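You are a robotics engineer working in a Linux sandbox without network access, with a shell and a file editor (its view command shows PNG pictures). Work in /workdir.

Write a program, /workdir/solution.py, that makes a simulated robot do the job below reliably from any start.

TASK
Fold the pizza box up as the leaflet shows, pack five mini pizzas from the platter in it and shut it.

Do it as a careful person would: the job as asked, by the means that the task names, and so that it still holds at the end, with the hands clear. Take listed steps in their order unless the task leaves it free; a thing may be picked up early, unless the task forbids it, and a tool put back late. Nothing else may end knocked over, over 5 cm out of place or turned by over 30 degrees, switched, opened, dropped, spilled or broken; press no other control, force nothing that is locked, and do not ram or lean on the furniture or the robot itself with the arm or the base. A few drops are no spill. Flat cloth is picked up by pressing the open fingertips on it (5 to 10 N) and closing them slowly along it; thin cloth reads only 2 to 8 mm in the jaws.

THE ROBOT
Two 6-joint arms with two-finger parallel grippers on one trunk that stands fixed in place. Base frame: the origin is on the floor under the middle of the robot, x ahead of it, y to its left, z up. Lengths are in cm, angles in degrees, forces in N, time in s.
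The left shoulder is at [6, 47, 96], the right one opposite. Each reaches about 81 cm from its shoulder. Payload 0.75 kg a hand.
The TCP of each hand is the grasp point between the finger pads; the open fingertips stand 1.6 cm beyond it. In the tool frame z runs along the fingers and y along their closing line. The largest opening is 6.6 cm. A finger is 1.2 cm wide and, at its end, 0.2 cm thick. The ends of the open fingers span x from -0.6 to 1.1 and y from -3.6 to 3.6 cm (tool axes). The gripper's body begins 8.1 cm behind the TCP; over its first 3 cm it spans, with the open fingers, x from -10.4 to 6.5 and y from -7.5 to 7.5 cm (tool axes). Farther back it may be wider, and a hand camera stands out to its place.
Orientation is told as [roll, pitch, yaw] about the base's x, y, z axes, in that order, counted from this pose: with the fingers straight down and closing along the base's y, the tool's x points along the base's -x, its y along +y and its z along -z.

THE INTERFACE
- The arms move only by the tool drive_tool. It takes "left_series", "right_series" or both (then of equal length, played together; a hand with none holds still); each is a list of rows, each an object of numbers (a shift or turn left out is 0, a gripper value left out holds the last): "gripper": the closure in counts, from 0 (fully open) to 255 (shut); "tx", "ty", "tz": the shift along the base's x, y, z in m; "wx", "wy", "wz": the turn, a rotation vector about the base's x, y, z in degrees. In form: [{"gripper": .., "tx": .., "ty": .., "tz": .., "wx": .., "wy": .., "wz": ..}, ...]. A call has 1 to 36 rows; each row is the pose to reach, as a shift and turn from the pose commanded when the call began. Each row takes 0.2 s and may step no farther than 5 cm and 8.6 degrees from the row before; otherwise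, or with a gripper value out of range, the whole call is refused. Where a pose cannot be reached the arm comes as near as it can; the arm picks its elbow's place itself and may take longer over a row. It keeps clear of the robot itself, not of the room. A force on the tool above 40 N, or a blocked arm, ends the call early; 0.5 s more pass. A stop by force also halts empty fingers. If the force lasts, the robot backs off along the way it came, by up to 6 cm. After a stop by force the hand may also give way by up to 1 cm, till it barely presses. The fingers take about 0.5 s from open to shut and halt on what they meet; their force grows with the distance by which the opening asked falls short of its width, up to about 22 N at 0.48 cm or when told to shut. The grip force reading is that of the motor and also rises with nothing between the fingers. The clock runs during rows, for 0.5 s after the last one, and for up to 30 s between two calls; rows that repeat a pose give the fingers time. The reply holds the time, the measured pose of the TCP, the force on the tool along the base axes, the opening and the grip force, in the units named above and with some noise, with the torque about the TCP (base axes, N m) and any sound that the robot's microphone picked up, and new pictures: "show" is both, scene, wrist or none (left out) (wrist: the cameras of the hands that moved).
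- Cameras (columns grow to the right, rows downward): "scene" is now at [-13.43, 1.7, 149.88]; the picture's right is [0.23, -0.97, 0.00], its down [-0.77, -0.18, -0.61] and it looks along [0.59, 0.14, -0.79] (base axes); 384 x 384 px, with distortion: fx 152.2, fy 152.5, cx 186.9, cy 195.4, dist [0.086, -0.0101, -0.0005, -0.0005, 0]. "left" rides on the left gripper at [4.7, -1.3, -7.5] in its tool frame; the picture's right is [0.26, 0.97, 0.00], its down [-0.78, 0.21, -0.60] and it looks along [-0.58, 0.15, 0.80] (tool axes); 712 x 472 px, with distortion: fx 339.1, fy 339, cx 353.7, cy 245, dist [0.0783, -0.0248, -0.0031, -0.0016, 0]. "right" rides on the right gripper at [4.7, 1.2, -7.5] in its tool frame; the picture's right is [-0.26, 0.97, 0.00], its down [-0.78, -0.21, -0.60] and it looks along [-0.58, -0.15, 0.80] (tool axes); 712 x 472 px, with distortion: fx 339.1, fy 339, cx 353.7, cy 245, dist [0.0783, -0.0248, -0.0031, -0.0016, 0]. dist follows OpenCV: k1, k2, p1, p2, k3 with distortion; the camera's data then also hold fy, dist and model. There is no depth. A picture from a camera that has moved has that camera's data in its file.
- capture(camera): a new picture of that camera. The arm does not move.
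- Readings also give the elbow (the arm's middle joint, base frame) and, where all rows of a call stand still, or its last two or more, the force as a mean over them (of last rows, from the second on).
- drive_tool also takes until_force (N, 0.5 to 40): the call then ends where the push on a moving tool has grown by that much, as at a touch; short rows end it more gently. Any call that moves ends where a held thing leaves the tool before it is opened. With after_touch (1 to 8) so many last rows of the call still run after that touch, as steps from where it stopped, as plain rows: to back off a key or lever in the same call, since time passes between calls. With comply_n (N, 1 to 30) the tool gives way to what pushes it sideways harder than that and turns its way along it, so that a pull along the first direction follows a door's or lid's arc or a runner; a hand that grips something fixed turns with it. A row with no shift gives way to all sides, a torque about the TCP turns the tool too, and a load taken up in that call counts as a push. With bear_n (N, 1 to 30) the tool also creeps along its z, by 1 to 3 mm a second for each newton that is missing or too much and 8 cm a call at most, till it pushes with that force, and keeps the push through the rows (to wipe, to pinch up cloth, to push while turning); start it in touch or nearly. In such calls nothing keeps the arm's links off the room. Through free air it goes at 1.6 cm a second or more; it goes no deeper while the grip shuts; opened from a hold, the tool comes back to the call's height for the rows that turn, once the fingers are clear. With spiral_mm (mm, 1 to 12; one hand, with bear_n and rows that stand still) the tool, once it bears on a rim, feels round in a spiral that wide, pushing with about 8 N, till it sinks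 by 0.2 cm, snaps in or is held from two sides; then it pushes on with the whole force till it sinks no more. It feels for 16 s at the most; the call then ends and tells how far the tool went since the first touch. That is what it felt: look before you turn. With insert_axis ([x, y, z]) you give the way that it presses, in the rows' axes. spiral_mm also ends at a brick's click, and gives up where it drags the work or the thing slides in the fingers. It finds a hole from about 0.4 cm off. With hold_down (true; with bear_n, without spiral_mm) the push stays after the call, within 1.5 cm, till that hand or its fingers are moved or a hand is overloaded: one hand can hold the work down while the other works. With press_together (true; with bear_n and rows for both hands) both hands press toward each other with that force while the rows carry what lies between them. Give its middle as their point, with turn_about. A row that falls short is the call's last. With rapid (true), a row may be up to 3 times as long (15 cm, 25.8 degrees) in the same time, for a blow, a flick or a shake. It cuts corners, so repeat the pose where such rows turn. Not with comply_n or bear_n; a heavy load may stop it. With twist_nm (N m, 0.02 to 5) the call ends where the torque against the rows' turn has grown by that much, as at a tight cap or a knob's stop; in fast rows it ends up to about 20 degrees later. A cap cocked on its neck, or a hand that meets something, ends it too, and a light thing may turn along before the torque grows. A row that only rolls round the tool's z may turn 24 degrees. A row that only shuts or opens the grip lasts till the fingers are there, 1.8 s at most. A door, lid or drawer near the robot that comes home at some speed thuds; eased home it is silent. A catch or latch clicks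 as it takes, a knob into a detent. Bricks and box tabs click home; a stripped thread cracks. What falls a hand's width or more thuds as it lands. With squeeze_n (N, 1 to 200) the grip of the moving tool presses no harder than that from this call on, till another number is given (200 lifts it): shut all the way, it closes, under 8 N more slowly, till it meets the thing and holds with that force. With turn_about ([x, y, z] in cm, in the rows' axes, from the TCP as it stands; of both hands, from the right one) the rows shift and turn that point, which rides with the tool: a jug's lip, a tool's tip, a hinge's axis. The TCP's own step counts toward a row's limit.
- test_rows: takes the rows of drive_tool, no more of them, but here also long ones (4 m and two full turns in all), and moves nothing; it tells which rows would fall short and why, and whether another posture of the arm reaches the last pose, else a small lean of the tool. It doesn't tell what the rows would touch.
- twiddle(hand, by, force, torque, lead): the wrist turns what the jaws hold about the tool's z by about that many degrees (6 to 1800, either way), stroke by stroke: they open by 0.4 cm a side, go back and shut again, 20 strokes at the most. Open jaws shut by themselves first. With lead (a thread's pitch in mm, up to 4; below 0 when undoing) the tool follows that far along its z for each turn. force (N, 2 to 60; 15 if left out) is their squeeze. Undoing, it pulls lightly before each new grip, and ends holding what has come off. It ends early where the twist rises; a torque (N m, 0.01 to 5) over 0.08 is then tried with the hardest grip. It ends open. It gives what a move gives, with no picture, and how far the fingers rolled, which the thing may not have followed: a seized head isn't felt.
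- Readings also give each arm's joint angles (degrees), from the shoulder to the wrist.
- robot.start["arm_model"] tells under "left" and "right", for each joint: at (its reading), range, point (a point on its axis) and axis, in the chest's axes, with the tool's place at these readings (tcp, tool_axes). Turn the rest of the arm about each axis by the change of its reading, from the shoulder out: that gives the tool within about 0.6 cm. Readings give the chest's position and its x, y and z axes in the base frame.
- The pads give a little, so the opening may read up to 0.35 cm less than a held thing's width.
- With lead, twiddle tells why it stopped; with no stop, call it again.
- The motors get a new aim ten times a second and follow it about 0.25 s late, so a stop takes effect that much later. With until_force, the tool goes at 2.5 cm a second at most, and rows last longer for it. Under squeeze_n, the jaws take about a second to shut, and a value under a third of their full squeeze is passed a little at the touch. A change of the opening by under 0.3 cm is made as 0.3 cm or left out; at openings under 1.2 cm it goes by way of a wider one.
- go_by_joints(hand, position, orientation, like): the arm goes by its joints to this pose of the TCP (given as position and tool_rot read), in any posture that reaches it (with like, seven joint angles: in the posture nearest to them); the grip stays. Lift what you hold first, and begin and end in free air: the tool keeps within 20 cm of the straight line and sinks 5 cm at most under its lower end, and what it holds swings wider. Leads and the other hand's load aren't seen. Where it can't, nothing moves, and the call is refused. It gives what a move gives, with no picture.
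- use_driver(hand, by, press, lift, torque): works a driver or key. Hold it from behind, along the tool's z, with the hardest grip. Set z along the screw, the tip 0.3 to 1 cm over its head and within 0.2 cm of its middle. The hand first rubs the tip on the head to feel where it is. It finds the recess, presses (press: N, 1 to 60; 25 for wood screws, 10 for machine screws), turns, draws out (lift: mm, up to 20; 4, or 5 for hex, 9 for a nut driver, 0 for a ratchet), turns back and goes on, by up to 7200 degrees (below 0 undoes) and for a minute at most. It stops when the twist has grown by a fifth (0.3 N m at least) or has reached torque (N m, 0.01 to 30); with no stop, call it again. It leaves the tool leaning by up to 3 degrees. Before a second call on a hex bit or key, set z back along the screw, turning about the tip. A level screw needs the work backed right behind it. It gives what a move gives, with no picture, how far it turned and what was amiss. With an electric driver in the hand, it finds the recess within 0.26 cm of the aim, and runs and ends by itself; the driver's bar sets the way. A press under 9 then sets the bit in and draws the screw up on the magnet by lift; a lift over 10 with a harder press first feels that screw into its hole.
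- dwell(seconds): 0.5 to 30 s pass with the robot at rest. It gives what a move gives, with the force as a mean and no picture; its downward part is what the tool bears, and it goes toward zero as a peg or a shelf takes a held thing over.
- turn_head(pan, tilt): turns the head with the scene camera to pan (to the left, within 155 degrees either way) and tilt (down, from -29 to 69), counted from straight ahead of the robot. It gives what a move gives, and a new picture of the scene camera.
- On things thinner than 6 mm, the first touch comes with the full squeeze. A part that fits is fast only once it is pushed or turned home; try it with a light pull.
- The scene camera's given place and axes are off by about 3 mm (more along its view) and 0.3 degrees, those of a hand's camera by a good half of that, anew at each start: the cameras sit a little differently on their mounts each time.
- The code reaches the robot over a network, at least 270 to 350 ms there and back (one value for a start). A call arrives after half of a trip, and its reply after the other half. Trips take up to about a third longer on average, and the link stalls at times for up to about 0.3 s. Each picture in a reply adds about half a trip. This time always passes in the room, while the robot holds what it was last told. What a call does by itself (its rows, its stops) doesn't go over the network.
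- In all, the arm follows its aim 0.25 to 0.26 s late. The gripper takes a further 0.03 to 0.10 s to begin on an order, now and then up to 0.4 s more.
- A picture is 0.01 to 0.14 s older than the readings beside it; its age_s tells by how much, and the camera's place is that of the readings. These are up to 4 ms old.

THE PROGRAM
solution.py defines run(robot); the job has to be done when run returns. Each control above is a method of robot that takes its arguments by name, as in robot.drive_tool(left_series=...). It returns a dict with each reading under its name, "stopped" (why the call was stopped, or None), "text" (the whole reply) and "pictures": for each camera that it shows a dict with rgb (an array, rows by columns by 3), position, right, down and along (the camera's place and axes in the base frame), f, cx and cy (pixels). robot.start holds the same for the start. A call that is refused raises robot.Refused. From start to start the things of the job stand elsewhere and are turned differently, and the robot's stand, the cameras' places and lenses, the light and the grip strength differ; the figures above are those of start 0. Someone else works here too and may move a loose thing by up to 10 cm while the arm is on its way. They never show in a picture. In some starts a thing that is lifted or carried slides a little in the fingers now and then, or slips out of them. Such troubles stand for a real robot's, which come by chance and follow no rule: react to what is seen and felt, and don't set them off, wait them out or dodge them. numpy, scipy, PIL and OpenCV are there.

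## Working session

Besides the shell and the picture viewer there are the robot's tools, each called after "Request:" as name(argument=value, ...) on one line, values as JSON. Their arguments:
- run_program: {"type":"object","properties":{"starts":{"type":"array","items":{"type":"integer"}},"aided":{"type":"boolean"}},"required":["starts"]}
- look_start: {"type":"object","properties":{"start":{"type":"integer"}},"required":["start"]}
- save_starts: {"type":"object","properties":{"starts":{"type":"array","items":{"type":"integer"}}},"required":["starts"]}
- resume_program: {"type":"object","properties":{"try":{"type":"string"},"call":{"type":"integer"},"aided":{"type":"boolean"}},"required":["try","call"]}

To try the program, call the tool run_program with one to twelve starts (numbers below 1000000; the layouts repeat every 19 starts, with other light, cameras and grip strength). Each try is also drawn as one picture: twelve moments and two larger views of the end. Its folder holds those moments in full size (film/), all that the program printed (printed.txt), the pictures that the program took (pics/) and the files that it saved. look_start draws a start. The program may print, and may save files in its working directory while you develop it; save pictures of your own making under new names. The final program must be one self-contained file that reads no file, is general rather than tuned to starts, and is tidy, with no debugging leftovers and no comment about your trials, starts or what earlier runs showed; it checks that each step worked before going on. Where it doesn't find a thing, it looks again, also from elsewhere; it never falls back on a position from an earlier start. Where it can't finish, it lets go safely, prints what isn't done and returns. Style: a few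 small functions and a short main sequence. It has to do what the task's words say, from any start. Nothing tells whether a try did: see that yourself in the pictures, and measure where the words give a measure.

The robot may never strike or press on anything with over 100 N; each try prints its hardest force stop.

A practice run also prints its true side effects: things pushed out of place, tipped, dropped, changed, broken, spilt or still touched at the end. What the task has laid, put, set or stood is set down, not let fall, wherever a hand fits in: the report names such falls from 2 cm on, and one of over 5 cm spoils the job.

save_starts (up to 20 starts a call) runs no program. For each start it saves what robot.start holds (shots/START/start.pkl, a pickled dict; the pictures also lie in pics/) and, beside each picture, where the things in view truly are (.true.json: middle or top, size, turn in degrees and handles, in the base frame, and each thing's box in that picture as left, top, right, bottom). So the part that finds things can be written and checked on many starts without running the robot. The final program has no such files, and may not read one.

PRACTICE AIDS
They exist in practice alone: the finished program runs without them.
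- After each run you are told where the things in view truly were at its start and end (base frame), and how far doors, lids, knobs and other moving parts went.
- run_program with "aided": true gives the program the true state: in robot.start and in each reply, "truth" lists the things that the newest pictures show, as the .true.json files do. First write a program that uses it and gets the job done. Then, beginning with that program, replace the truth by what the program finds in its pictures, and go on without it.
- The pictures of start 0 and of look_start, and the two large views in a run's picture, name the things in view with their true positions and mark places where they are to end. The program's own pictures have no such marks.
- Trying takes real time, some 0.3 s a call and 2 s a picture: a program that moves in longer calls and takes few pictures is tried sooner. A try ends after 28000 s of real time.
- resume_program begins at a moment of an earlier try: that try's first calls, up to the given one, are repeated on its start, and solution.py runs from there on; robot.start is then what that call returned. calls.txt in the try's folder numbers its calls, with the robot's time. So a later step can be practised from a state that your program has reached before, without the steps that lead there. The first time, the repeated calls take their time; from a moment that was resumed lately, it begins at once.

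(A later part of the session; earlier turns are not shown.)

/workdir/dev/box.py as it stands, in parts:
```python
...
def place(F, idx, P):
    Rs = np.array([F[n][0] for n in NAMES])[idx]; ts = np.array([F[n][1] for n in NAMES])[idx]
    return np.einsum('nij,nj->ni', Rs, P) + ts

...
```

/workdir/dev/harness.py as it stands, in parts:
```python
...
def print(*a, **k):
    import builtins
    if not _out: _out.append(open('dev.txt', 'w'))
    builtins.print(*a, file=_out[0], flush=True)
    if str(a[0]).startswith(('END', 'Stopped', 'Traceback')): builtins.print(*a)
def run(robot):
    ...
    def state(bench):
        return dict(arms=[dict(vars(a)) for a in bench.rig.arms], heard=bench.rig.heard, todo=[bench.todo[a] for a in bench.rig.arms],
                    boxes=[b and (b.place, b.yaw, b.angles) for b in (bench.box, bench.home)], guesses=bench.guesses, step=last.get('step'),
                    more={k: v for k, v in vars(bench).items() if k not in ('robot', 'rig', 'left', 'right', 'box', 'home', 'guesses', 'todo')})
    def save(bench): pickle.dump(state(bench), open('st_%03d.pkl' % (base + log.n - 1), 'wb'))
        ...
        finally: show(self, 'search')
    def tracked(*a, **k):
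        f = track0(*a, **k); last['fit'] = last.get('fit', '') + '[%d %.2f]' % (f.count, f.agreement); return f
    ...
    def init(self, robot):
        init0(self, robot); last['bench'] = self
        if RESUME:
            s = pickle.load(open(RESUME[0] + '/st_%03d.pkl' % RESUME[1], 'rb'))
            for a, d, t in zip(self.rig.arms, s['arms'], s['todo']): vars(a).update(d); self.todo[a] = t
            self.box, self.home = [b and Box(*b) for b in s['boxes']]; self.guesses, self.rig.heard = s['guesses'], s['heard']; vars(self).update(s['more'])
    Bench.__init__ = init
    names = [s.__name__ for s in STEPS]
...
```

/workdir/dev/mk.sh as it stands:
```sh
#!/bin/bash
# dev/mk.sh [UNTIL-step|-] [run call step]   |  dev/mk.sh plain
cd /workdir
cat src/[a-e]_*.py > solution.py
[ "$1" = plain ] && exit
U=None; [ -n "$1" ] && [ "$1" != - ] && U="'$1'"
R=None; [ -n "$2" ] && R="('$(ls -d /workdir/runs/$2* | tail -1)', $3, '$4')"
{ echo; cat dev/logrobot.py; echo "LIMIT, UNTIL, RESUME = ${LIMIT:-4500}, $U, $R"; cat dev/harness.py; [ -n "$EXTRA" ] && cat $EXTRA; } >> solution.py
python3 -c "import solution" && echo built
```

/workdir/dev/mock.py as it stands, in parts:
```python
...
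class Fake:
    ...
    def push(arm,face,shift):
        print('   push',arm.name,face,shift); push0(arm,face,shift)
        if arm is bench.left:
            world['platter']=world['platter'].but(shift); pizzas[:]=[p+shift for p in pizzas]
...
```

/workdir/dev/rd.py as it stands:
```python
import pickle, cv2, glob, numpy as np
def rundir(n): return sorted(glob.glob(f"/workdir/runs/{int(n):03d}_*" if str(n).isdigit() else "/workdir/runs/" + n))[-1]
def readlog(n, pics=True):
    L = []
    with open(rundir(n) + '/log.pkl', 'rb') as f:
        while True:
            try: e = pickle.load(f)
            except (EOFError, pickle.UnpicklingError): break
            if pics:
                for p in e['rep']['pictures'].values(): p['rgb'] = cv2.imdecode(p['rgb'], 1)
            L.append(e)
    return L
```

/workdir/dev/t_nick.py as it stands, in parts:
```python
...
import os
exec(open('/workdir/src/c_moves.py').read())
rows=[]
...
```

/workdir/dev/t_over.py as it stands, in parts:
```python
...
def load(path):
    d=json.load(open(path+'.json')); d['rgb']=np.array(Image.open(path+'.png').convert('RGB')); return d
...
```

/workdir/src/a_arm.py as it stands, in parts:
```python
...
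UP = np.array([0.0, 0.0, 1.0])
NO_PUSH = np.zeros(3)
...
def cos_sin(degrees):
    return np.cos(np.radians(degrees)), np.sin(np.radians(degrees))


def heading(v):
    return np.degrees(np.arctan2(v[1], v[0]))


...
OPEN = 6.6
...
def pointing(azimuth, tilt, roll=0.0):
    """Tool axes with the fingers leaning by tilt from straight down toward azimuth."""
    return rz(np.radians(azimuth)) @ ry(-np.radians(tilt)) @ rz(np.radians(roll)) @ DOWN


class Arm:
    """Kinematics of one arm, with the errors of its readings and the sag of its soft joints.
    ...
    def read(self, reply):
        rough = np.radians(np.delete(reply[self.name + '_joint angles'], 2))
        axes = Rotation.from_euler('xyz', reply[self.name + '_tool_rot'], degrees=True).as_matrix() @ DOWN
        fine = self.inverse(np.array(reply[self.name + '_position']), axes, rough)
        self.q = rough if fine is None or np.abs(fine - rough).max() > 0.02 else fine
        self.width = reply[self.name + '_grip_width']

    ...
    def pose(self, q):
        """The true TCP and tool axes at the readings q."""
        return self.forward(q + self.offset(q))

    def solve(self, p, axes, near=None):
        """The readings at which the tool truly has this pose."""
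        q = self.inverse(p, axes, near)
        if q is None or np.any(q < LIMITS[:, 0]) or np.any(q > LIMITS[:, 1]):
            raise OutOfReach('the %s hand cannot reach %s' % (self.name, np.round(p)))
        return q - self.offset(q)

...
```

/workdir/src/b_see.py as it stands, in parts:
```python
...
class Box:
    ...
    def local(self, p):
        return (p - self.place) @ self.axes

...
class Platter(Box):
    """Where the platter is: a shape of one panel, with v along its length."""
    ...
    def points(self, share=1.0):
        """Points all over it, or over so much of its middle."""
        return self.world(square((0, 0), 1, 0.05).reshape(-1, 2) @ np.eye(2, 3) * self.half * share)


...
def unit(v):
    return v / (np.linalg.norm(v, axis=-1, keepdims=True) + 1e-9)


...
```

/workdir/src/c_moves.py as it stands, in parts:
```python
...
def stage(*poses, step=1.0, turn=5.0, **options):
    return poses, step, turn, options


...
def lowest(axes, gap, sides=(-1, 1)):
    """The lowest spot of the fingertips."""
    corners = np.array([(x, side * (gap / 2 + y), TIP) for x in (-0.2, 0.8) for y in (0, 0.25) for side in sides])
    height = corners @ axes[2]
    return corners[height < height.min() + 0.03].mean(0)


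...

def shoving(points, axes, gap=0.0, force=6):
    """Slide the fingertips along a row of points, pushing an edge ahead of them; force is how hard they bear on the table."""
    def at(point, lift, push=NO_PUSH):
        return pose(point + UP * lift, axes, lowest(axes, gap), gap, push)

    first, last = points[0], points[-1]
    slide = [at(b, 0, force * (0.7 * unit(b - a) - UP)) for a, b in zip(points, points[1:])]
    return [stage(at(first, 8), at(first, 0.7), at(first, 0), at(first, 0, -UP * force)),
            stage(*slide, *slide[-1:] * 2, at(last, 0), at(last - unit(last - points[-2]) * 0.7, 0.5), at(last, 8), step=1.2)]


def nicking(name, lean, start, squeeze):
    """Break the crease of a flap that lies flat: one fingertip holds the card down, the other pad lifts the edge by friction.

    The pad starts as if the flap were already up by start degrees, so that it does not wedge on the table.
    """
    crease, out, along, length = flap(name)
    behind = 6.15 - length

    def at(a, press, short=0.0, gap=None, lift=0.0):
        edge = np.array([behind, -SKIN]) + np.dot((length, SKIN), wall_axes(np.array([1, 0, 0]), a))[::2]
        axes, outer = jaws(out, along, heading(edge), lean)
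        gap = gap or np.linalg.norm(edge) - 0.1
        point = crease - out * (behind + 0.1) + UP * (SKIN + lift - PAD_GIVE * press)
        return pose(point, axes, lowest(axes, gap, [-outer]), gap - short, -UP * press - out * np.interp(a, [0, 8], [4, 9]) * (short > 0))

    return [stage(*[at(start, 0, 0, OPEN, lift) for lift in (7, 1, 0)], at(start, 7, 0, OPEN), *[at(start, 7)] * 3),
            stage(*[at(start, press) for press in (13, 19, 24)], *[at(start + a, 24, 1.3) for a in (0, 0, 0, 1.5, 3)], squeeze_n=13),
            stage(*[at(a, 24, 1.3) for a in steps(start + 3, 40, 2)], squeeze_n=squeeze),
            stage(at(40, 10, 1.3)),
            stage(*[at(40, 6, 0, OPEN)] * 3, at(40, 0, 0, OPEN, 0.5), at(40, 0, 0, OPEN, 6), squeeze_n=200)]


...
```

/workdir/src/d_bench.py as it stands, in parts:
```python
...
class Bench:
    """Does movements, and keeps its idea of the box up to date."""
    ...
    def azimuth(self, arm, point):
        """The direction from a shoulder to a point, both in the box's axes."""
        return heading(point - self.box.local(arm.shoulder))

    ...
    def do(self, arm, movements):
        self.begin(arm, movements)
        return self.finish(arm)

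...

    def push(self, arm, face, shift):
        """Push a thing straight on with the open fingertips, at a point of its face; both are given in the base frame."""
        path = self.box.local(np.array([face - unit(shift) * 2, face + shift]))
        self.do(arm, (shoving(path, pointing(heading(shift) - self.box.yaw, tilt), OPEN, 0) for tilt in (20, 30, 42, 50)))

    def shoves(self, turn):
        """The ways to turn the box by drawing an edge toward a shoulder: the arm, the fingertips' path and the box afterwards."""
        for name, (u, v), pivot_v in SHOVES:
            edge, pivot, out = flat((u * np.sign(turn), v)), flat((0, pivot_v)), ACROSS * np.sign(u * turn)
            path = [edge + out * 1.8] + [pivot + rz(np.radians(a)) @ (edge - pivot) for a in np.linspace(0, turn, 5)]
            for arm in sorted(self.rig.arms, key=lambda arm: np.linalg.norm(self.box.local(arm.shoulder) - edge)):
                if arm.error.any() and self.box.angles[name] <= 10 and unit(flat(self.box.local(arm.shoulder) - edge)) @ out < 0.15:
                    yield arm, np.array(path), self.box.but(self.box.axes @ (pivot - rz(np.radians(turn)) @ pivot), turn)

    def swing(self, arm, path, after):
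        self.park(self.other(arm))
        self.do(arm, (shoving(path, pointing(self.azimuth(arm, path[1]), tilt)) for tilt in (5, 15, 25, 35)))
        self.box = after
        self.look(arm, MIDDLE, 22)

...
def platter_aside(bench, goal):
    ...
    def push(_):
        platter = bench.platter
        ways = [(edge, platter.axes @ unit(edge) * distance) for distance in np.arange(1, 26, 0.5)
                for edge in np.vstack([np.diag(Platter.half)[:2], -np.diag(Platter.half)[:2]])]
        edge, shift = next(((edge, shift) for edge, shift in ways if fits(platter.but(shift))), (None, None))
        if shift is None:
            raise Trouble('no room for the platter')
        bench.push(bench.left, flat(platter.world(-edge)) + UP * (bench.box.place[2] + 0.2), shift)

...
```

```bash
cd /workdir/dev; cat > /tmp/q5.py <<'E'
import sys; sys.path.insert(0,'/workdir/dev')
from newlib import *
st=pickle.load(open('/workdir/shots/0/start.pkl','rb')); arm=Arm('left',st)
for d in range(46,78,3):
    out=[]
    for tilt in (0,10,20,25,30,35,42,50):
        ax=pointing(-45,tilt); p=np.array([6,47,74.2])+d*np.array([*cos_sin(-50),0])
        try: q=np.degrees(arm.solve(p-ax@lowest(ax,OPEN),ax)); out.append('%4.0f/%4.0f/%3.0f'%(q[3],q[4],q[2]))
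        except OutOfReach: out.append('      -      ')
    print(d,' '.join(out))
E
python3 /tmp/q5.py
```

```text
46   -0/  49/ 92   -2/  34/101   -6/  18/110  -15/  10/114  -64/   4/118 -151/   8/122 -166/  20/126       -      
49   -0/  54/ 82   -1/  39/ 92   -5/  22/102  -10/  14/107  -29/   6/111 -128/   5/115 -163/  16/119 -168/  30/123
52   -0/  59/ 72   -1/  43/ 83   -4/  27/ 94   -8/  18/ 99  -18/  10/103  -71/   4/107 -157/  12/112 -167/  25/116
55   -0/  65/ 60   -1/  48/ 73   -4/  31/ 85   -6/  23/ 91  -12/  15/ 95  -33/   7/100 -145/   8/105 -165/  21/109
58   -0/  74/ 43   -1/  55/ 61   -3/  36/ 75   -5/  28/ 81   -9/  19/ 86  -19/  11/ 91 -112/   5/ 97 -161/  16/102
61       -         -1/  63/ 45   -3/  42/ 64   -4/  33/ 71   -7/  24/ 77  -13/  16/ 82  -55/   5/ 88 -154/  12/ 94
64       -             -         -2/  50/ 49   -4/  40/ 58   -6/  30/ 65  -10/  21/ 71  -27/   9/ 78 -137/   8/ 85
67       -             -             -         -3/  49/ 40   -5/  38/ 51   -8/  28/ 59  -17/  15/ 67  -89/   5/ 75
70       -             -             -             -             -         -6/  36/ 42  -11/  22/ 54  -38/   8/ 63
73       -             -             -             -             -             -             -        -19/  15/ 48
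76       -             -             -             -             -             -             -             -      
```

```bash
cd /workdir; python3 - <<'E'
import re
s=open('src/c_moves.py').read()
old=s[s.index("def shoving("):s.index("def nicking(")]
new='''def shoving(points, tools, gap=0.0, force=6):
    """Slide the fingertips along a row of points, each with its tool axes, and push an edge ahead of them; force bears on the table."""
    def at(i, shift=UP * 0, push=NO_PUSH):
        return pose(points[i] + shift, tools[i], lowest(tools[i], gap), gap, push)

    ways = unit(np.diff(points, axis=0))
    slide = [at(i + 1, push=force * (0.7 * way - UP)) for i, way in enumerate(ways)]
    return [stage(at(0, UP * 8), at(0, UP * 0.7), at(0), at(0, push=-UP * force)),
            stage(*slide, *slide[-1:] * 2, at(-1), at(-1, UP * 0.5 - ways[-1] * 0.7), at(-1, UP * 8 - ways[-1] * 2), step=1.2)]


'''
s=s.replace(old,new); open('src/c_moves.py','w').write(s)
s=open('src/d_bench.py').read()
old=s[s.index("    def push(self, arm, face, shift)"):s.index("    def shoves(")]
new='''    def push(self, arm, face, shift):
        """Push a thing straight on with the open fingertips, at a point of its face; both are given in the base frame.

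        The farther the hand reaches, the more its fingers lean. The push may end a little short where the reach does.
        """
        def movement(short, more):
            path = np.linspace(face - unit(shift) * 2, face + shift - unit(shift) * short, 8)
            tilts = np.interp(np.linalg.norm((path - arm.shoulder)[:, :2], axis=1) + more, (55, 64, 72), (10, 24, 44))
            return shoving(self.box.local(path), [pointing(heading(shift) - self.box.yaw, tilt) for tilt in tilts], OPEN, 0)

        self.do(arm, (movement(short, more) for short in (0, 0.7, 1.4, 2.1) for more in (0, 4, 8)))

'''
s=s.replace(old,new)
s=s.replace("(shoving(path, pointing(self.azimuth(arm, path[1]), tilt)) for tilt in (5, 15, 25, 35))","(shoving(path, [pointing(self.azimuth(arm, path[1]), tilt)] * len(path)) for tilt in (5, 15, 25, 35))")
s=s.replace("UP * (bench.box.place[2] + 0.2), shift)","UP * (bench.box.place[2] + 0.35), shift)")
open('src/d_bench.py','w').write(s)
s=open('dev/harness.py').read()
s=s.replace("more={k: v for k, v in vars(bench).items() if k not in ('robot', 'rig', 'left', 'right', 'box', 'home', 'guesses', 'todo')})",
"platters=[b and (b.place, b.yaw) for b in (bench.platter, bench.platter_home)],\n                    more={k: v for k, v in vars(bench).items() if k not in ('robot', 'rig', 'left', 'right', 'box', 'home', 'guesses', 'todo', 'platter', 'platter_home')})")
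s=s.replace("vars(self).update(s['more'])","vars(self).update(s['more'])\n            self.platter, self.platter_home = [b and Platter(*b) for b in s.get('platters', (None, None))]")
s=s.replace("    def tracked(*a, **k):","""    platter0 = Bench.find_platter
    def find_platter(self):
        r = platter0(self); T = [(t['centre'][:2], t['yaw']) for t in last['rep'].get('truth') or [] if t['name'] == 'platter']
        print('#%d platter' % (base + log.n - 1), self.platter.place[:2], self.platter.yaw, T); save(self); return r
    Bench.find_platter = find_platter
    def tracked(*a, **k):""")
open('dev/harness.py','w').write(s)
E
grep -n "shoulder" src/a_arm.py | head -5
timeout 500 python3 dev/mock.py -v 0 2>&1 | cut -c1-190 > /tmp/mock0.txt; grep -n -E "^[a-z0]|TROUBLE|platter|push|HANDS|BOX|LOW|DECK|Trying|!!|big|Error|Traceback" /tmp/mock0.txt | head -60; timeout 300 python3 dev/mock.py 7 2>&1 | cut -c1-170 | grep -v choice | tail -12
```

```text
88:        self.shoulder = np.array([6.0, -47.0 * self.sign, 96.0])
110:        elbow = self.shoulder + waist @ ry(q[1] + ELBOW_BEND)[:, 2] * UPPER_ARM
116:        return wrist + axes[:, 2] * HAND, axes, hinges, np.array([self.shoulder] * 2 + [elbow] + [wrist] * 3)
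122:        w = p - axes[:, 2] * HAND - self.shoulder
194:        """Refit the sag and friction of shoulder and elbow from a free move that has just ended."""
1:lay_out calls 0 clock 0 pics 0
19:   platter [48.1 -3.5 74.5] 45
20:   push left [39.3  5.3 74.3] [ 14.1 -14.1   0. ]
21:  left  fly push/push                rows  13 hands  29.0 box   9.0 inner/5        low  8.4 deck 16.2 q5   53..  79 q3> 83 
22:        (choice 4) push/push
23:  left  push/push                    rows  11 hands  29.0 box   8.1 front ear-/10  low  7.8 deck 13.7 q5   42..  53 q3> 83 
24:  left  push/push                    rows  32 hands  24.8 box   7.8 inner/10       low  2.9 deck 14.4 q5   23..  47 q3> 42 
25:  left  fly platter_aside/park       rows  19 hands  25.1 box  17.7 inner/20       low 10.6 deck 21.2 q5   30..  81 q3> 58 
26:   platter [ 62.2 -17.6  74.5] 45.0
87:raise_sides calls 83 clock 232 pics 24
175:tuck_ears calls 168 clock 494 pics 42
217:raise_front calls 207 clock 596 pics 50
218:  right fly raise_front/push_over    rows   9 hands  11.4 box   5.5 inner/0        low  7.0 deck 20.6 q5   53..  74 q3> 46 
219:  right raise_front/push_over        rows  11 hands  16.3 box   7.2 inner/1        low  7.2 deck 18.8 q5   45..  53 q3> 80 
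220:  right raise_front/push_over        rows  30 hands   3.2 box   7.5 inner/1        low  7.6 deck 18.9 q5   46..  70 q3> 38 
221:  right raise_front/push_over        rows  12 hands   4.4 box  11.5 front ear+/0   low 14.6 deck 19.7 q5   57..  68 q3> 44 
227:roll_front calls 215 clock 621 pics 52
261:raise_lid calls 246 clock 721 pics 55
338:  left  curl/once                    rows  12 hands  44.7 box   5.7 side-/8        low  8.1 deck  1.5 q5   18..  34 q3>138 DECK 
378:pack calls 363 clock 1082 pics 79
443:shut calls 423 clock 1221 pics 99
474:tidy_up calls 455 clock 1313 pics 105
475:   push right [41.9 -5.9 76.5] [-2.6 18.8  0. ]
476:  right fly push_box/push            rows  10 hands  26.4 box   5.7 front/5        low 10.6 deck 16.4 q5   27..  65 q3> 71 
477:  right push_box/push                rows  11 hands  27.1 box   6.7 front/4        low 10.0 deck 17.7 q5   54..  65 q3> 71 
478:  right push_box/push                rows  32 hands  15.9 box   1.8 lid/10         low  6.5 deck 15.2 q5   53..  58 q3> 33 
480:   platter [ 62.2 -17.6  74.5] 45.0
481:  right fly tidy_up/draw_platter     rows  17 hands  41.8 box  19.4 wing+/14       low  9.3 deck 23.0 q5   73..  81 q3> 32 
482:        (choice 2) tidy_up/draw_platter
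483:  right tidy_up/draw_platter         rows  12 hands  46.6 box  20.5 wing+/4        low  8.2 deck 22.0 q5   63..  73 q3> 32 
484:  right tidy_up/draw_platter         rows  22 hands  30.7 box   9.1 wing+/8        low  8.2 deck 21.6 q5   55..  63 q3> 38 
485:  right tidy_up/draw_platter         rows   9 hands  27.5 box   9.1 wing+/8        low  8.2 deck 21.6 q5   56..  65 q3> 51 
487:   platter [48.1 -3.5 74.5] 45
488:0 done calls 467 clock 1353 pics 108 {'front': 90, 'top': 87, 'inner': 92, 'back': 88, 'lid': 94, 'flap': 86, 'side-': 90, 'front ear-': 90, 'back ear-': 94, 'wing-': 92, 'side+': 90, 'front
start 7
7 done calls 520 clock 1531 pics 113 
```

```bash
cd /workdir; LIMIT=4200 dev/mk.sh -
```

```text
built
```

Request:
run_program(starts=[0,19,38,57,76], aided=true)

```text
start 0: the program ran to its end; ended at 589 s after 255 calls; force stops 0; side effects: pizza board was pushed out of place; picture: runs/073_start0/film.png
truly, at the start (base frame, cm): pizza box middle [33.7, 33.1, 74.1], turned 31.0 degrees; mini pizza middle [48.1, -9.5, 76.0], turned 75.0 degrees; pizza box inside top [33.7, 33.3, 74.3], turned 31.0 degrees; mini pizza middle [45.1, 5.5, 76.0], turned -135.0 degrees; mini pizza middle [51.1, -0.5, 76.0], turned 5.0 degrees; mini pizza middle [42.1, -3.4, 76.0], turned -65.0 degrees; mini pizza middle [57.1, -6.6, 76.0], turned 145.0 degrees; pizza box front wall middle [40.2, 22.3, 74.1], turned to -0.0 degrees (shut 90.0, open 0.0); pizza box wall top middle [41.6, 20.0, 74.1], turned to 0.0 degrees (shut 90.0, open 0.0); pizza box inner wall middle [43.0, 17.7, 74.1], turned to 0.0 degrees (shut 90.0, open 0.0); pizza box left front ear middle [30.0, 16.0, 74.1], turned to -0.0 degrees (shut 90.0, open 0.0); pizza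 box left side middle [23.4, 26.9, 74.1], turned to 0.0 degrees (shut 90.0, open 0.0); pizza box right front ear middle [50.6, 28.4, 74.1], turned to -0.0 degrees (shut 90.0, open 0.0); pizza box right side middle [44.1, 39.3, 74.1], turned to 0.0 degrees (shut 90.0, open 0.0); pizza box back wall middle [27.3, 43.9, 74.1], turned to -0.0 degrees (shut 90.0, open 0.0); platter middle [48.1, -3.5, 74.6], turned -135.0 degrees
truly, at the end (base frame, cm): pizza box middle [39.6, 9.7, 74.1], turned 8.0 degrees; mini pizza middle [62.6, -23.3, 76.0], turned 76.0 degrees; pizza box inside top [39.6, 9.8, 74.3], turned 8.0 degrees; mini pizza middle [59.3, -8.4, 76.0], turned -134.0 degrees; mini pizza middle [65.3, -14.3, 76.0], turned 6.0 degrees; mini pizza middle [56.4, -17.3, 76.0], turned -64.0 degrees; mini pizza middle [71.4, -20.2, 76.0], turned 146.0 degrees; pizza box back wall middle [37.8, 22.1, 74.2], turned to 0.0 degrees (shut 90.0, open 0.0); pizza box lid middle [36.1, 34.1, 74.1], turned to -0.0 degrees (shut 90.0, open 0.0); pizza box left back ear middle [25.9, 20.4, 74.2], turned to 0.0 degrees (shut 90.0, open 0.0); pizza box left lid wing middle [25.1, 32.8, 74.2], turned to 0.0 degrees (shut 90.0, open 0.0); pizza box right back ear middle [49.7, 23.8, 74.2], turned to 0.0 degrees (shut 90.0, open 0.0); pizza box right lid wing middle [47.0, 36.0, 74.2], turned to 0.0 degrees (shut 90.0, open 0.0); pizza box left side middle [27.7, 8.0, 74.2], turned to 0.0 degrees (shut 90.0, open 0.0); pizza box lid flap middle [34.4, 45.5, 74.2], turned to 0.0 degrees (shut 90.0, open 0.0); pizza box right side middle [51.6, 11.4, 74.2], turned to 0.0 degrees (shut 90.0, open 0.0)
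truly, parts that move: pizza box front wall turns from 90 (shut) to 0 (open) degrees: -0 at the start, -0 to -0 on the way, 0 at the end; pizza box wall top turns from 90 (shut) to 0 (open) degrees: 0 at the start, 0 to 0.1 on the way, -0 at the end; pizza box inner wall turns from 90 (shut) to 0 (open) degrees: 0 at the start, 0 to 0 on the way, 0 at the end; pizza box left front ear turns from 90 (shut) to 0 (open) degrees: -0 at the start, -0 to -0 on the way, 0 at the end; pizza box left side turns from 90 (shut) to 0 (open) degrees: 0 at the start, 0 to 0.1 on the way, 0 at the end; pizza box right front ear turns from 90 (shut) to 0 (open) degrees: -0 at the start, -0 to -0 on the way, 0 at the end; pizza box right side turns from 90 (shut) to 0 (open) degrees: 0 at the start, 0 to 0 on the way, 0 at the end; pizza box back wall turns from 90 (shut) to 0 (open) degrees: -0 at the start, -0 to -0 on the way, 0 at the end
Stopped: could not slide the box into place. Not done: lay out, raise sides, tuck ears, raise front, roll front, raise lid, pack, shut, tidy up.
END [39.6  9.7  8. ] back 0 lid -0 be- 0 wing- 0 be+ 0 wing+ 0 side- 0 flap 0 side+ 0

start 19: the program ran to its end; ended at 575 s after 253 calls; force stops 0; side effects: pizza board was pushed out of place; picture: runs/073_start19/film.png
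truly, at the start (base frame, cm): pizza box middle [33.7, 33.1, 74.1], turned 31.0 degrees; mini pizza middle [48.1, -9.5, 76.0], turned 75.0 degrees; pizza box inside top [33.7, 33.3, 74.3], turned 31.0 degrees; mini pizza middle [45.1, 5.5, 76.0], turned -135.0 degrees; mini pizza middle [51.1, -0.5, 76.0], turned 5.0 degrees; mini pizza middle [42.1, -3.4, 76.0], turned -65.0 degrees; mini pizza middle [57.1, -6.6, 76.0], turned 145.0 degrees; pizza box front wall middle [40.2, 22.3, 74.1], turned to -0.0 degrees (shut 90.0, open 0.0); pizza box wall top middle [41.6, 20.0, 74.1], turned to 0.0 degrees (shut 90.0, open 0.0); pizza box inner wall middle [43.0, 17.7, 74.1], turned to 0.0 degrees (shut 90.0, open 0.0); pizza box left front ear middle [30.0, 16.0, 74.1], turned to -0.0 degrees (shut 90.0, open 0.0); pizza box left side middle [23.4, 26.9, 74.1], turned to 0.0 degrees (shut 90.0, open 0.0); pizza box right front ear middle [50.6, 28.4, 74.1], turned to -0.0 degrees (shut 90.0, open 0.0); pizza box right side middle [44.1, 39.3, 74.1], turned to 0.0 degrees (shut 90.0, open 0.0); platter middle [48.1, -3.5, 74.6], turned -135.0 degrees; pizza box back wall middle [27.3, 43.9, 74.1], turned to -0.0 degrees (shut 90.0, open 0.0)
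truly, at the end (base frame, cm): pizza box middle [39.7, 9.7, 74.1], turned 8.0 degrees; mini pizza middle [62.5, -23.6, 76.0], turned 76.0 degrees; pizza box inside top [39.7, 9.9, 74.3], turned 8.0 degrees; mini pizza middle [59.2, -8.7, 76.0], turned -134.0 degrees; mini pizza middle [65.3, -14.6, 76.0], turned 6.0 degrees; mini pizza middle [56.3, -17.6, 76.0], turned -64.0 degrees; mini pizza middle [71.3, -20.6, 76.0], turned 146.0 degrees; pizza box back wall middle [37.9, 22.2, 74.2], turned to 0.0 degrees (shut 90.0, open 0.0); pizza box left back ear middle [26.0, 20.4, 74.2], turned to 0.1 degrees (shut 90.0, open 0.0); pizza box lid middle [36.2, 34.1, 74.1], turned to -0.0 degrees (shut 90.0, open 0.0); pizza box left lid wing middle [25.2, 32.9, 74.2], turned to 0.0 degrees (shut 90.0, open 0.0); pizza box right back ear middle [49.8, 23.8, 74.2], turned to 0.1 degrees (shut 90.0, open 0.0); pizza box right lid wing middle [47.1, 36.0, 74.2], turned to 0.0 degrees (shut 90.0, open 0.0); pizza box left side middle [27.7, 8.0, 74.2], turned to 0.0 degrees (shut 90.0, open 0.0); pizza box lid flap middle [34.6, 45.6, 74.2], turned to 0.0 degrees (shut 90.0, open 0.0); pizza box right side middle [51.6, 11.4, 74.2], turned to 0.0 degrees (shut 90.0, open 0.0)
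truly, parts that move: pizza box front wall turns from 90 (shut) to 0 (open) degrees: -0 at the start, -0 to -0 on the way, 0 at the end; pizza box wall top turns from 90 (shut) to 0 (open) degrees: 0 at the start, 0 to 0.1 on the way, 0 at the end; pizza box inner wall turns from 90 (shut) to 0 (open) degrees: 0 at the start, 0 to 0 on the way, 0 at the end; pizza box left front ear turns from 90 (shut) to 0 (open) degrees: -0 at the start, -0 to -0 on the way, 0 at the end; pizza box left side turns from 90 (shut) to 0 (open) degrees: 0 at the start, 0 to 0 on the way, 0 at the end; pizza box right front ear turns from 90 (shut) to 0 (open) degrees: -0 at the start, -0 to -0 on the way, 0 at the end; pizza box right side turns from 90 (shut) to 0 (open) degrees: 0 at the start, 0 to 0 on the way, 0 at the end; pizza box back wall turns from 90 (shut) to 0 (open) degrees: -0 at the start, -0 to -0 on the way, 0 at the end
Stopped: could not slide the box into place. Not done: lay out, raise sides, tuck ears, raise front, roll front, raise lid, pack, shut, tidy up.
END [39.7  9.7  8. ] back 0 be- 0 lid -0 wing- 0 be+ 0 wing+ 0 side- 0 flap 0 side+ 0

start 38: the program ran to its end; ended at 1200 s after 460 calls; force stops 0; side effects: pizza board was pushed out of place; picture: runs/073_start38/film.png
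truly, at the start (base frame, cm): pizza box middle [33.7, 33.1, 74.1], turned 31.0 degrees; mini pizza middle [48.1, -9.5, 76.0], turned 75.0 degrees; pizza box inside top [33.7, 33.3, 74.3], turned 31.0 degrees; mini pizza middle [45.1, 5.5, 76.0], turned -135.0 degrees; mini pizza middle [51.1, -0.5, 76.0], turned 5.0 degrees; mini pizza middle [42.1, -3.4, 76.0], turned -65.0 degrees; mini pizza middle [57.1, -6.6, 76.0], turned 145.0 degrees; pizza box front wall middle [40.2, 22.3, 74.1], turned to -0.0 degrees (shut 90.0, open 0.0); platter middle [48.1, -3.5, 74.6], turned -135.0 degrees; pizza box wall top middle [41.6, 20.0, 74.1], turned to 0.0 degrees (shut 90.0, open 0.0); pizza box left front ear middle [30.0, 16.0, 74.1], turned to -0.0 degrees (shut 90.0, open 0.0); pizza box inner wall middle [43.0, 17.7, 74.1], turned to 0.0 degrees (shut 90.0, open 0.0); pizza box left side middle [23.4, 26.9, 74.1], turned to 0.0 degrees (shut 90.0, open 0.0); pizza box right front ear middle [50.6, 28.4, 74.1], turned to -0.0 degrees (shut 90.0, open 0.0); pizza box right side middle [44.1, 39.3, 74.1], turned to 0.0 degrees (shut 90.0, open 0.0); pizza box back wall middle [27.3, 43.9, 74.1], turned to -0.0 degrees (shut 90.0, open 0.0)
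truly, at the end (base frame, cm): pizza box middle [40.3, 3.9, 74.1], turned 8.0 degrees; mini pizza middle [62.3, -23.0, 76.0], turned 76.0 degrees; pizza box inside top [40.3, 4.1, 74.3], turned 8.0 degrees; mini pizza middle [59.0, -8.1, 76.0], turned -134.0 degrees; mini pizza middle [65.1, -14.0, 76.0], turned 6.0 degrees; mini pizza middle [56.2, -17.0, 76.0], turned -64.0 degrees; mini pizza middle [71.2, -20.0, 76.0], turned 146.0 degrees; pizza box right back ear middle [47.2, 14.5, 77.5], turned to 93.9 degrees (shut 90.0, open 0.0); pizza box back wall middle [38.7, 16.4, 74.2], turned to 0.0 degrees (shut 90.0, open 0.0); pizza box lid middle [37.1, 28.3, 74.1], turned to -0.0 degrees (shut 90.0, open 0.0); pizza box left lid wing middle [26.1, 27.2, 74.2], turned to 0.0 degrees (shut 90.0, open 0.0); pizza box left side middle [29.8, 2.5, 76.3], turned to 65.2 degrees (shut 90.0, open 0.0); pizza box inner wall middle [42.3, -11.1, 80.2], turned to 7.3 degrees (shut 90.0, open 0.0); pizza box right lid wing middle [48.1, 30.1, 74.2], turned to 0.0 degrees (shut 90.0, open 0.0); pizza box right side middle [50.9, 5.3, 76.3], turned to 65.3 degrees (shut 90.0, open 0.0); pizza box left front ear middle [33.7, -7.8, 77.5], turned to 73.2 degrees (shut 90.0, open 0.0)
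truly, parts that move: pizza box front wall turns from 90 (shut) to 0 (open) degrees: -0 at the start, -0.1 to 100 on the way, 47.8 at the end; pizza box wall top turns from 90 (shut) to 0 (open) degrees: 0 at the start, 0 to 14.8 on the way, 1.2 at the end; pizza box left front ear turns from 90 (shut) to 0 (open) degrees: -0 at the start, -3.9 to 142.1 on the way, 73.2 at the end; pizza box inner wall turns from 90 (shut) to 0 (open) degrees: 0 at the start, 0 to 20.9 on the way, 7.3 at the end; pizza box left side turns from 90 (shut) to 0 (open) degrees: 0 at the start, 0 to 136.8 on the way, 65.2 at the end; pizza box right front ear turns from 90 (shut) to 0 (open) degrees: -0 at the start, -2.5 to 147 on the way, 76 at the end; pizza box right side turns from 90 (shut) to 0 (open) degrees: 0 at the start, 0 to 135.9 on the way, 65.3 at the end; pizza box back wall turns from 90 (shut) to 0 (open) degrees: -0 at the start, -0 to 0.1 on the way, 0 at the end
Stopped: could not slide the box into place. Not done: roll front, raise lid, pack, shut, tidy up.
END [40.3  3.9  8. ] be- 91 be+ 94 back 0 lid -0 wing- 0 side- 65 inner 7 wing+ 0 side+ 65

start 57: the program ran to its end; ended at 587 s after 255 calls; force stops 0; side effects: pizza board was pushed out of place; picture: runs/073_start57/film.png
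truly, at the start (base frame, cm): pizza box middle [33.7, 33.1, 74.1], turned 31.0 degrees; mini pizza middle [48.1, -9.5, 76.0], turned 75.0 degrees; pizza box inside top [33.7, 33.3, 74.3], turned 31.0 degrees; mini pizza middle [45.1, 5.5, 76.0], turned -135.0 degrees; mini pizza middle [51.1, -0.5, 76.0], turned 5.0 degrees; mini pizza middle [42.1, -3.4, 76.0], turned -65.0 degrees; mini pizza middle [57.1, -6.6, 76.0], turned 145.0 degrees; pizza box front wall middle [40.2, 22.3, 74.1], turned to -0.0 degrees (shut 90.0, open 0.0); pizza box wall top middle [41.6, 20.0, 74.1], turned to 0.0 degrees (shut 90.0, open 0.0); pizza box inner wall middle [43.0, 17.7, 74.1], turned to 0.0 degrees (shut 90.0, open 0.0); pizza box right front ear middle [50.6, 28.4, 74.1], turned to -0.0 degrees (shut 90.0, open 0.0); pizza box left front ear middle [30.0, 16.0, 74.1], turned to -0.0 degrees (shut 90.0, open 0.0); pizza box right side middle [44.1, 39.3, 74.1], turned to 0.0 degrees (shut 90.0, open 0.0); pizza box left side middle [23.4, 26.9, 74.1], turned to 0.0 degrees (shut 90.0, open 0.0); leaflet middle [58.6, 48.1, 87.3], turned -57.0 degrees; platter middle [48.1, -3.5, 74.6], turned -135.0 degrees
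truly, at the end (base frame, cm): pizza box middle [39.9, 9.7, 74.1], turned 8.0 degrees; mini pizza middle [62.2, -22.9, 76.0], turned 76.0 degrees; pizza box inside top [39.9, 9.8, 74.3], turned 8.0 degrees; mini pizza middle [58.9, -8.0, 76.0], turned -134.0 degrees; mini pizza middle [65.0, -13.9, 76.0], turned 6.0 degrees; mini pizza middle [56.0, -16.9, 76.0], turned -64.0 degrees; mini pizza middle [71.1, -19.8, 76.0], turned 146.0 degrees; pizza box back wall middle [38.1, 22.1, 74.2], turned to 0.0 degrees (shut 90.0, open 0.0); pizza box left back ear middle [26.2, 20.3, 74.2], turned to 0.1 degrees (shut 90.0, open 0.0); pizza box lid middle [36.3, 34.0, 74.2], turned to -0.0 degrees (shut 90.0, open 0.0); pizza box left lid wing middle [25.3, 32.8, 74.2], turned to 0.0 degrees (shut 90.0, open 0.0); pizza box right back ear middle [50.0, 23.8, 74.2], turned to 0.1 degrees (shut 90.0, open 0.0); pizza box right lid wing middle [47.3, 36.0, 74.2], turned to 0.0 degrees (shut 90.0, open 0.0); pizza box left side middle [27.9, 7.9, 74.2], turned to 0.1 degrees (shut 90.0, open 0.0); pizza box lid flap middle [34.7, 45.5, 74.2], turned to 0.0 degrees (shut 90.0, open 0.0); pizza box right side middle [51.8, 11.4, 74.2], turned to 0.0 degrees (shut 90.0, open 0.0)
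truly, parts that move: pizza box front wall turns from 90 (shut) to 0 (open) degrees: -0 at the start, -0 to -0 on the way, 0 at the end; pizza box wall top turns from 90 (shut) to 0 (open) degrees: 0 at the start, 0 to 0.1 on the way, -0 at the end; pizza box inner wall turns from 90 (shut) to 0 (open) degrees: 0 at the start, 0 to 0 on the way, 0 at the end; pizza box right front ear turns from 90 (shut) to 0 (open) degrees: -0 at the start, -0 to -0 on the way, 0 at the end; pizza box left front ear turns from 90 (shut) to 0 (open) degrees: -0 at the start, -0 to -0 on the way, -0 at the end; pizza box right side turns from 90 (shut) to 0 (open) degrees: 0 at the start, 0 to 0 on the way, 0 at the end; pizza box left side turns from 90 (shut) to 0 (open) degrees: 0 at the start, 0 to 0.1 on the way, 0.1 at the end; pizza box back wall turns from 90 (shut) to 0 (open) degrees: -0 at the start, -0 to -0 on the way, 0 at the end
Stopped: could not slide the box into place. Not done: lay out, raise sides, tuck ears, raise front, roll front, raise lid, pack, shut, tidy up.
END [39.9  9.7  8. ] back 0 be- 0 lid -0 wing- 0 be+ 0 wing+ 0 side- 0 flap 0 side+ 0

start 76: the program ran to its end; ended at 623 s after 239 calls; force stops 0; side effects: pizza board was pushed out of place; picture: runs/073_start76/film.png
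truly, at the start (base frame, cm): pizza box middle [33.7, 33.1, 74.1], turned 31.0 degrees; mini pizza middle [48.1, -9.5, 76.0], turned 75.0 degrees; pizza box inside top [33.7, 33.3, 74.3], turned 31.0 degrees; mini pizza middle [45.1, 5.5, 76.0], turned -135.0 degrees; mini pizza middle [51.1, -0.5, 76.0], turned 5.0 degrees; mini pizza middle [42.1, -3.4, 76.0], turned -65.0 degrees; mini pizza middle [57.1, -6.6, 76.0], turned 145.0 degrees; pizza box right side middle [44.1, 39.3, 74.1], turned to 0.0 degrees (shut 90.0, open 0.0); pizza box right front ear middle [50.6, 28.4, 74.1], turned to -0.0 degrees (shut 90.0, open 0.0); pizza box front wall middle [40.2, 22.3, 74.1], turned to -0.0 degrees (shut 90.0, open 0.0); pizza box wall top middle [41.6, 20.0, 74.1], turned to 0.0 degrees (shut 90.0, open 0.0); leaflet middle [58.6, 48.1, 87.3], turned -57.0 degrees; pizza box inner wall middle [43.0, 17.7, 74.1], turned to 0.0 degrees (shut 90.0, open 0.0); platter middle [48.1, -3.5, 74.6], turned -135.0 degrees; pizza box right back ear middle [37.6, 50.1, 74.1], turned to 0.0 degrees (shut 90.0, open 0.0); pizza box back wall middle [27.3, 43.9, 74.1], turned to -0.0 degrees (shut 90.0, open 0.0)
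truly, at the end (base frame, cm): pizza box middle [40.4, 10.8, 74.2], turned 11.0 degrees; mini pizza middle [62.2, -22.9, 76.0], turned 76.0 degrees; pizza box inside top [40.4, 10.9, 74.3], turned 11.0 degrees; mini pizza middle [58.8, -8.0, 76.0], turned -134.0 degrees; mini pizza middle [64.9, -13.9, 76.0], turned 6.0 degrees; mini pizza middle [56.0, -17.0, 76.0], turned -64.0 degrees; mini pizza middle [71.1, -19.8, 76.0], turned 146.0 degrees; pizza box inner wall middle [43.8, -6.9, 74.2], turned to 0.0 degrees (shut 90.0, open 0.0); pizza box wall top middle [43.3, -4.3, 74.2], turned to 0.0 degrees (shut 90.0, open 0.0); pizza box left front ear middle [31.0, -4.1, 74.2], turned to 0.0 degrees (shut 90.0, open 0.0); pizza box front wall middle [42.8, -1.6, 74.1], turned to -0.0 degrees (shut 90.0, open 0.0); pizza box right front ear middle [54.7, 0.6, 74.2], turned to 0.0 degrees (shut 90.0, open 0.0); pizza box left side middle [28.5, 8.5, 74.2], turned to 0.1 degrees (shut 90.0, open 0.0); pizza box left lid wing middle [24.7, 33.1, 74.2], turned to 0.0 degrees (shut 90.0, open 0.0); platter middle [62.0, -16.9, 74.6], turned -134.0 degrees; pizza box lid middle [35.7, 34.9, 74.1], turned to 0.0 degrees (shut 90.0, open 0.0)
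truly, parts that move: pizza box right side turns from 90 (shut) to 0 (open) degrees: 0 at the start, 0 to 0.1 on the way, 0.1 at the end; pizza box right front ear turns from 90 (shut) to 0 (open) degrees: -0 at the start, -0 to -0 on the way, 0 at the end; pizza box front wall turns from 90 (shut) to 0 (open) degrees: -0 at the start, -0 to -0 on the way, -0 at the end; pizza box wall top turns from 90 (shut) to 0 (open) degrees: 0 at the start, 0 to 0.1 on the way, 0 at the end; pizza box inner wall turns from 90 (shut) to 0 (open) degrees: 0 at the start, 0 to 0 on the way, 0 at the end; pizza box right back ear turns from 90 (shut) to 0 (open) degrees: 0 at the start, 0 to 0.1 on the way, 0.1 at the end; pizza box back wall turns from 90 (shut) to 0 (open) degrees: -0 at the start, -0 to -0 on the way, -0 at the end; pizza box left side turns from 90 (shut) to 0 (open) degrees: 0 at the start, 0 to 0.1 on the way, 0.1 at the end
Stopped: could not lift the edge of the inner. Not done: raise sides, tuck ears, raise front, roll front, raise lid, pack, shut, tidy up.
END [40.4 10.8 11. ] inner 0 top 0 fe- 0 front -0 fe+ 0 side- 0 wing- 0 lid 0
```

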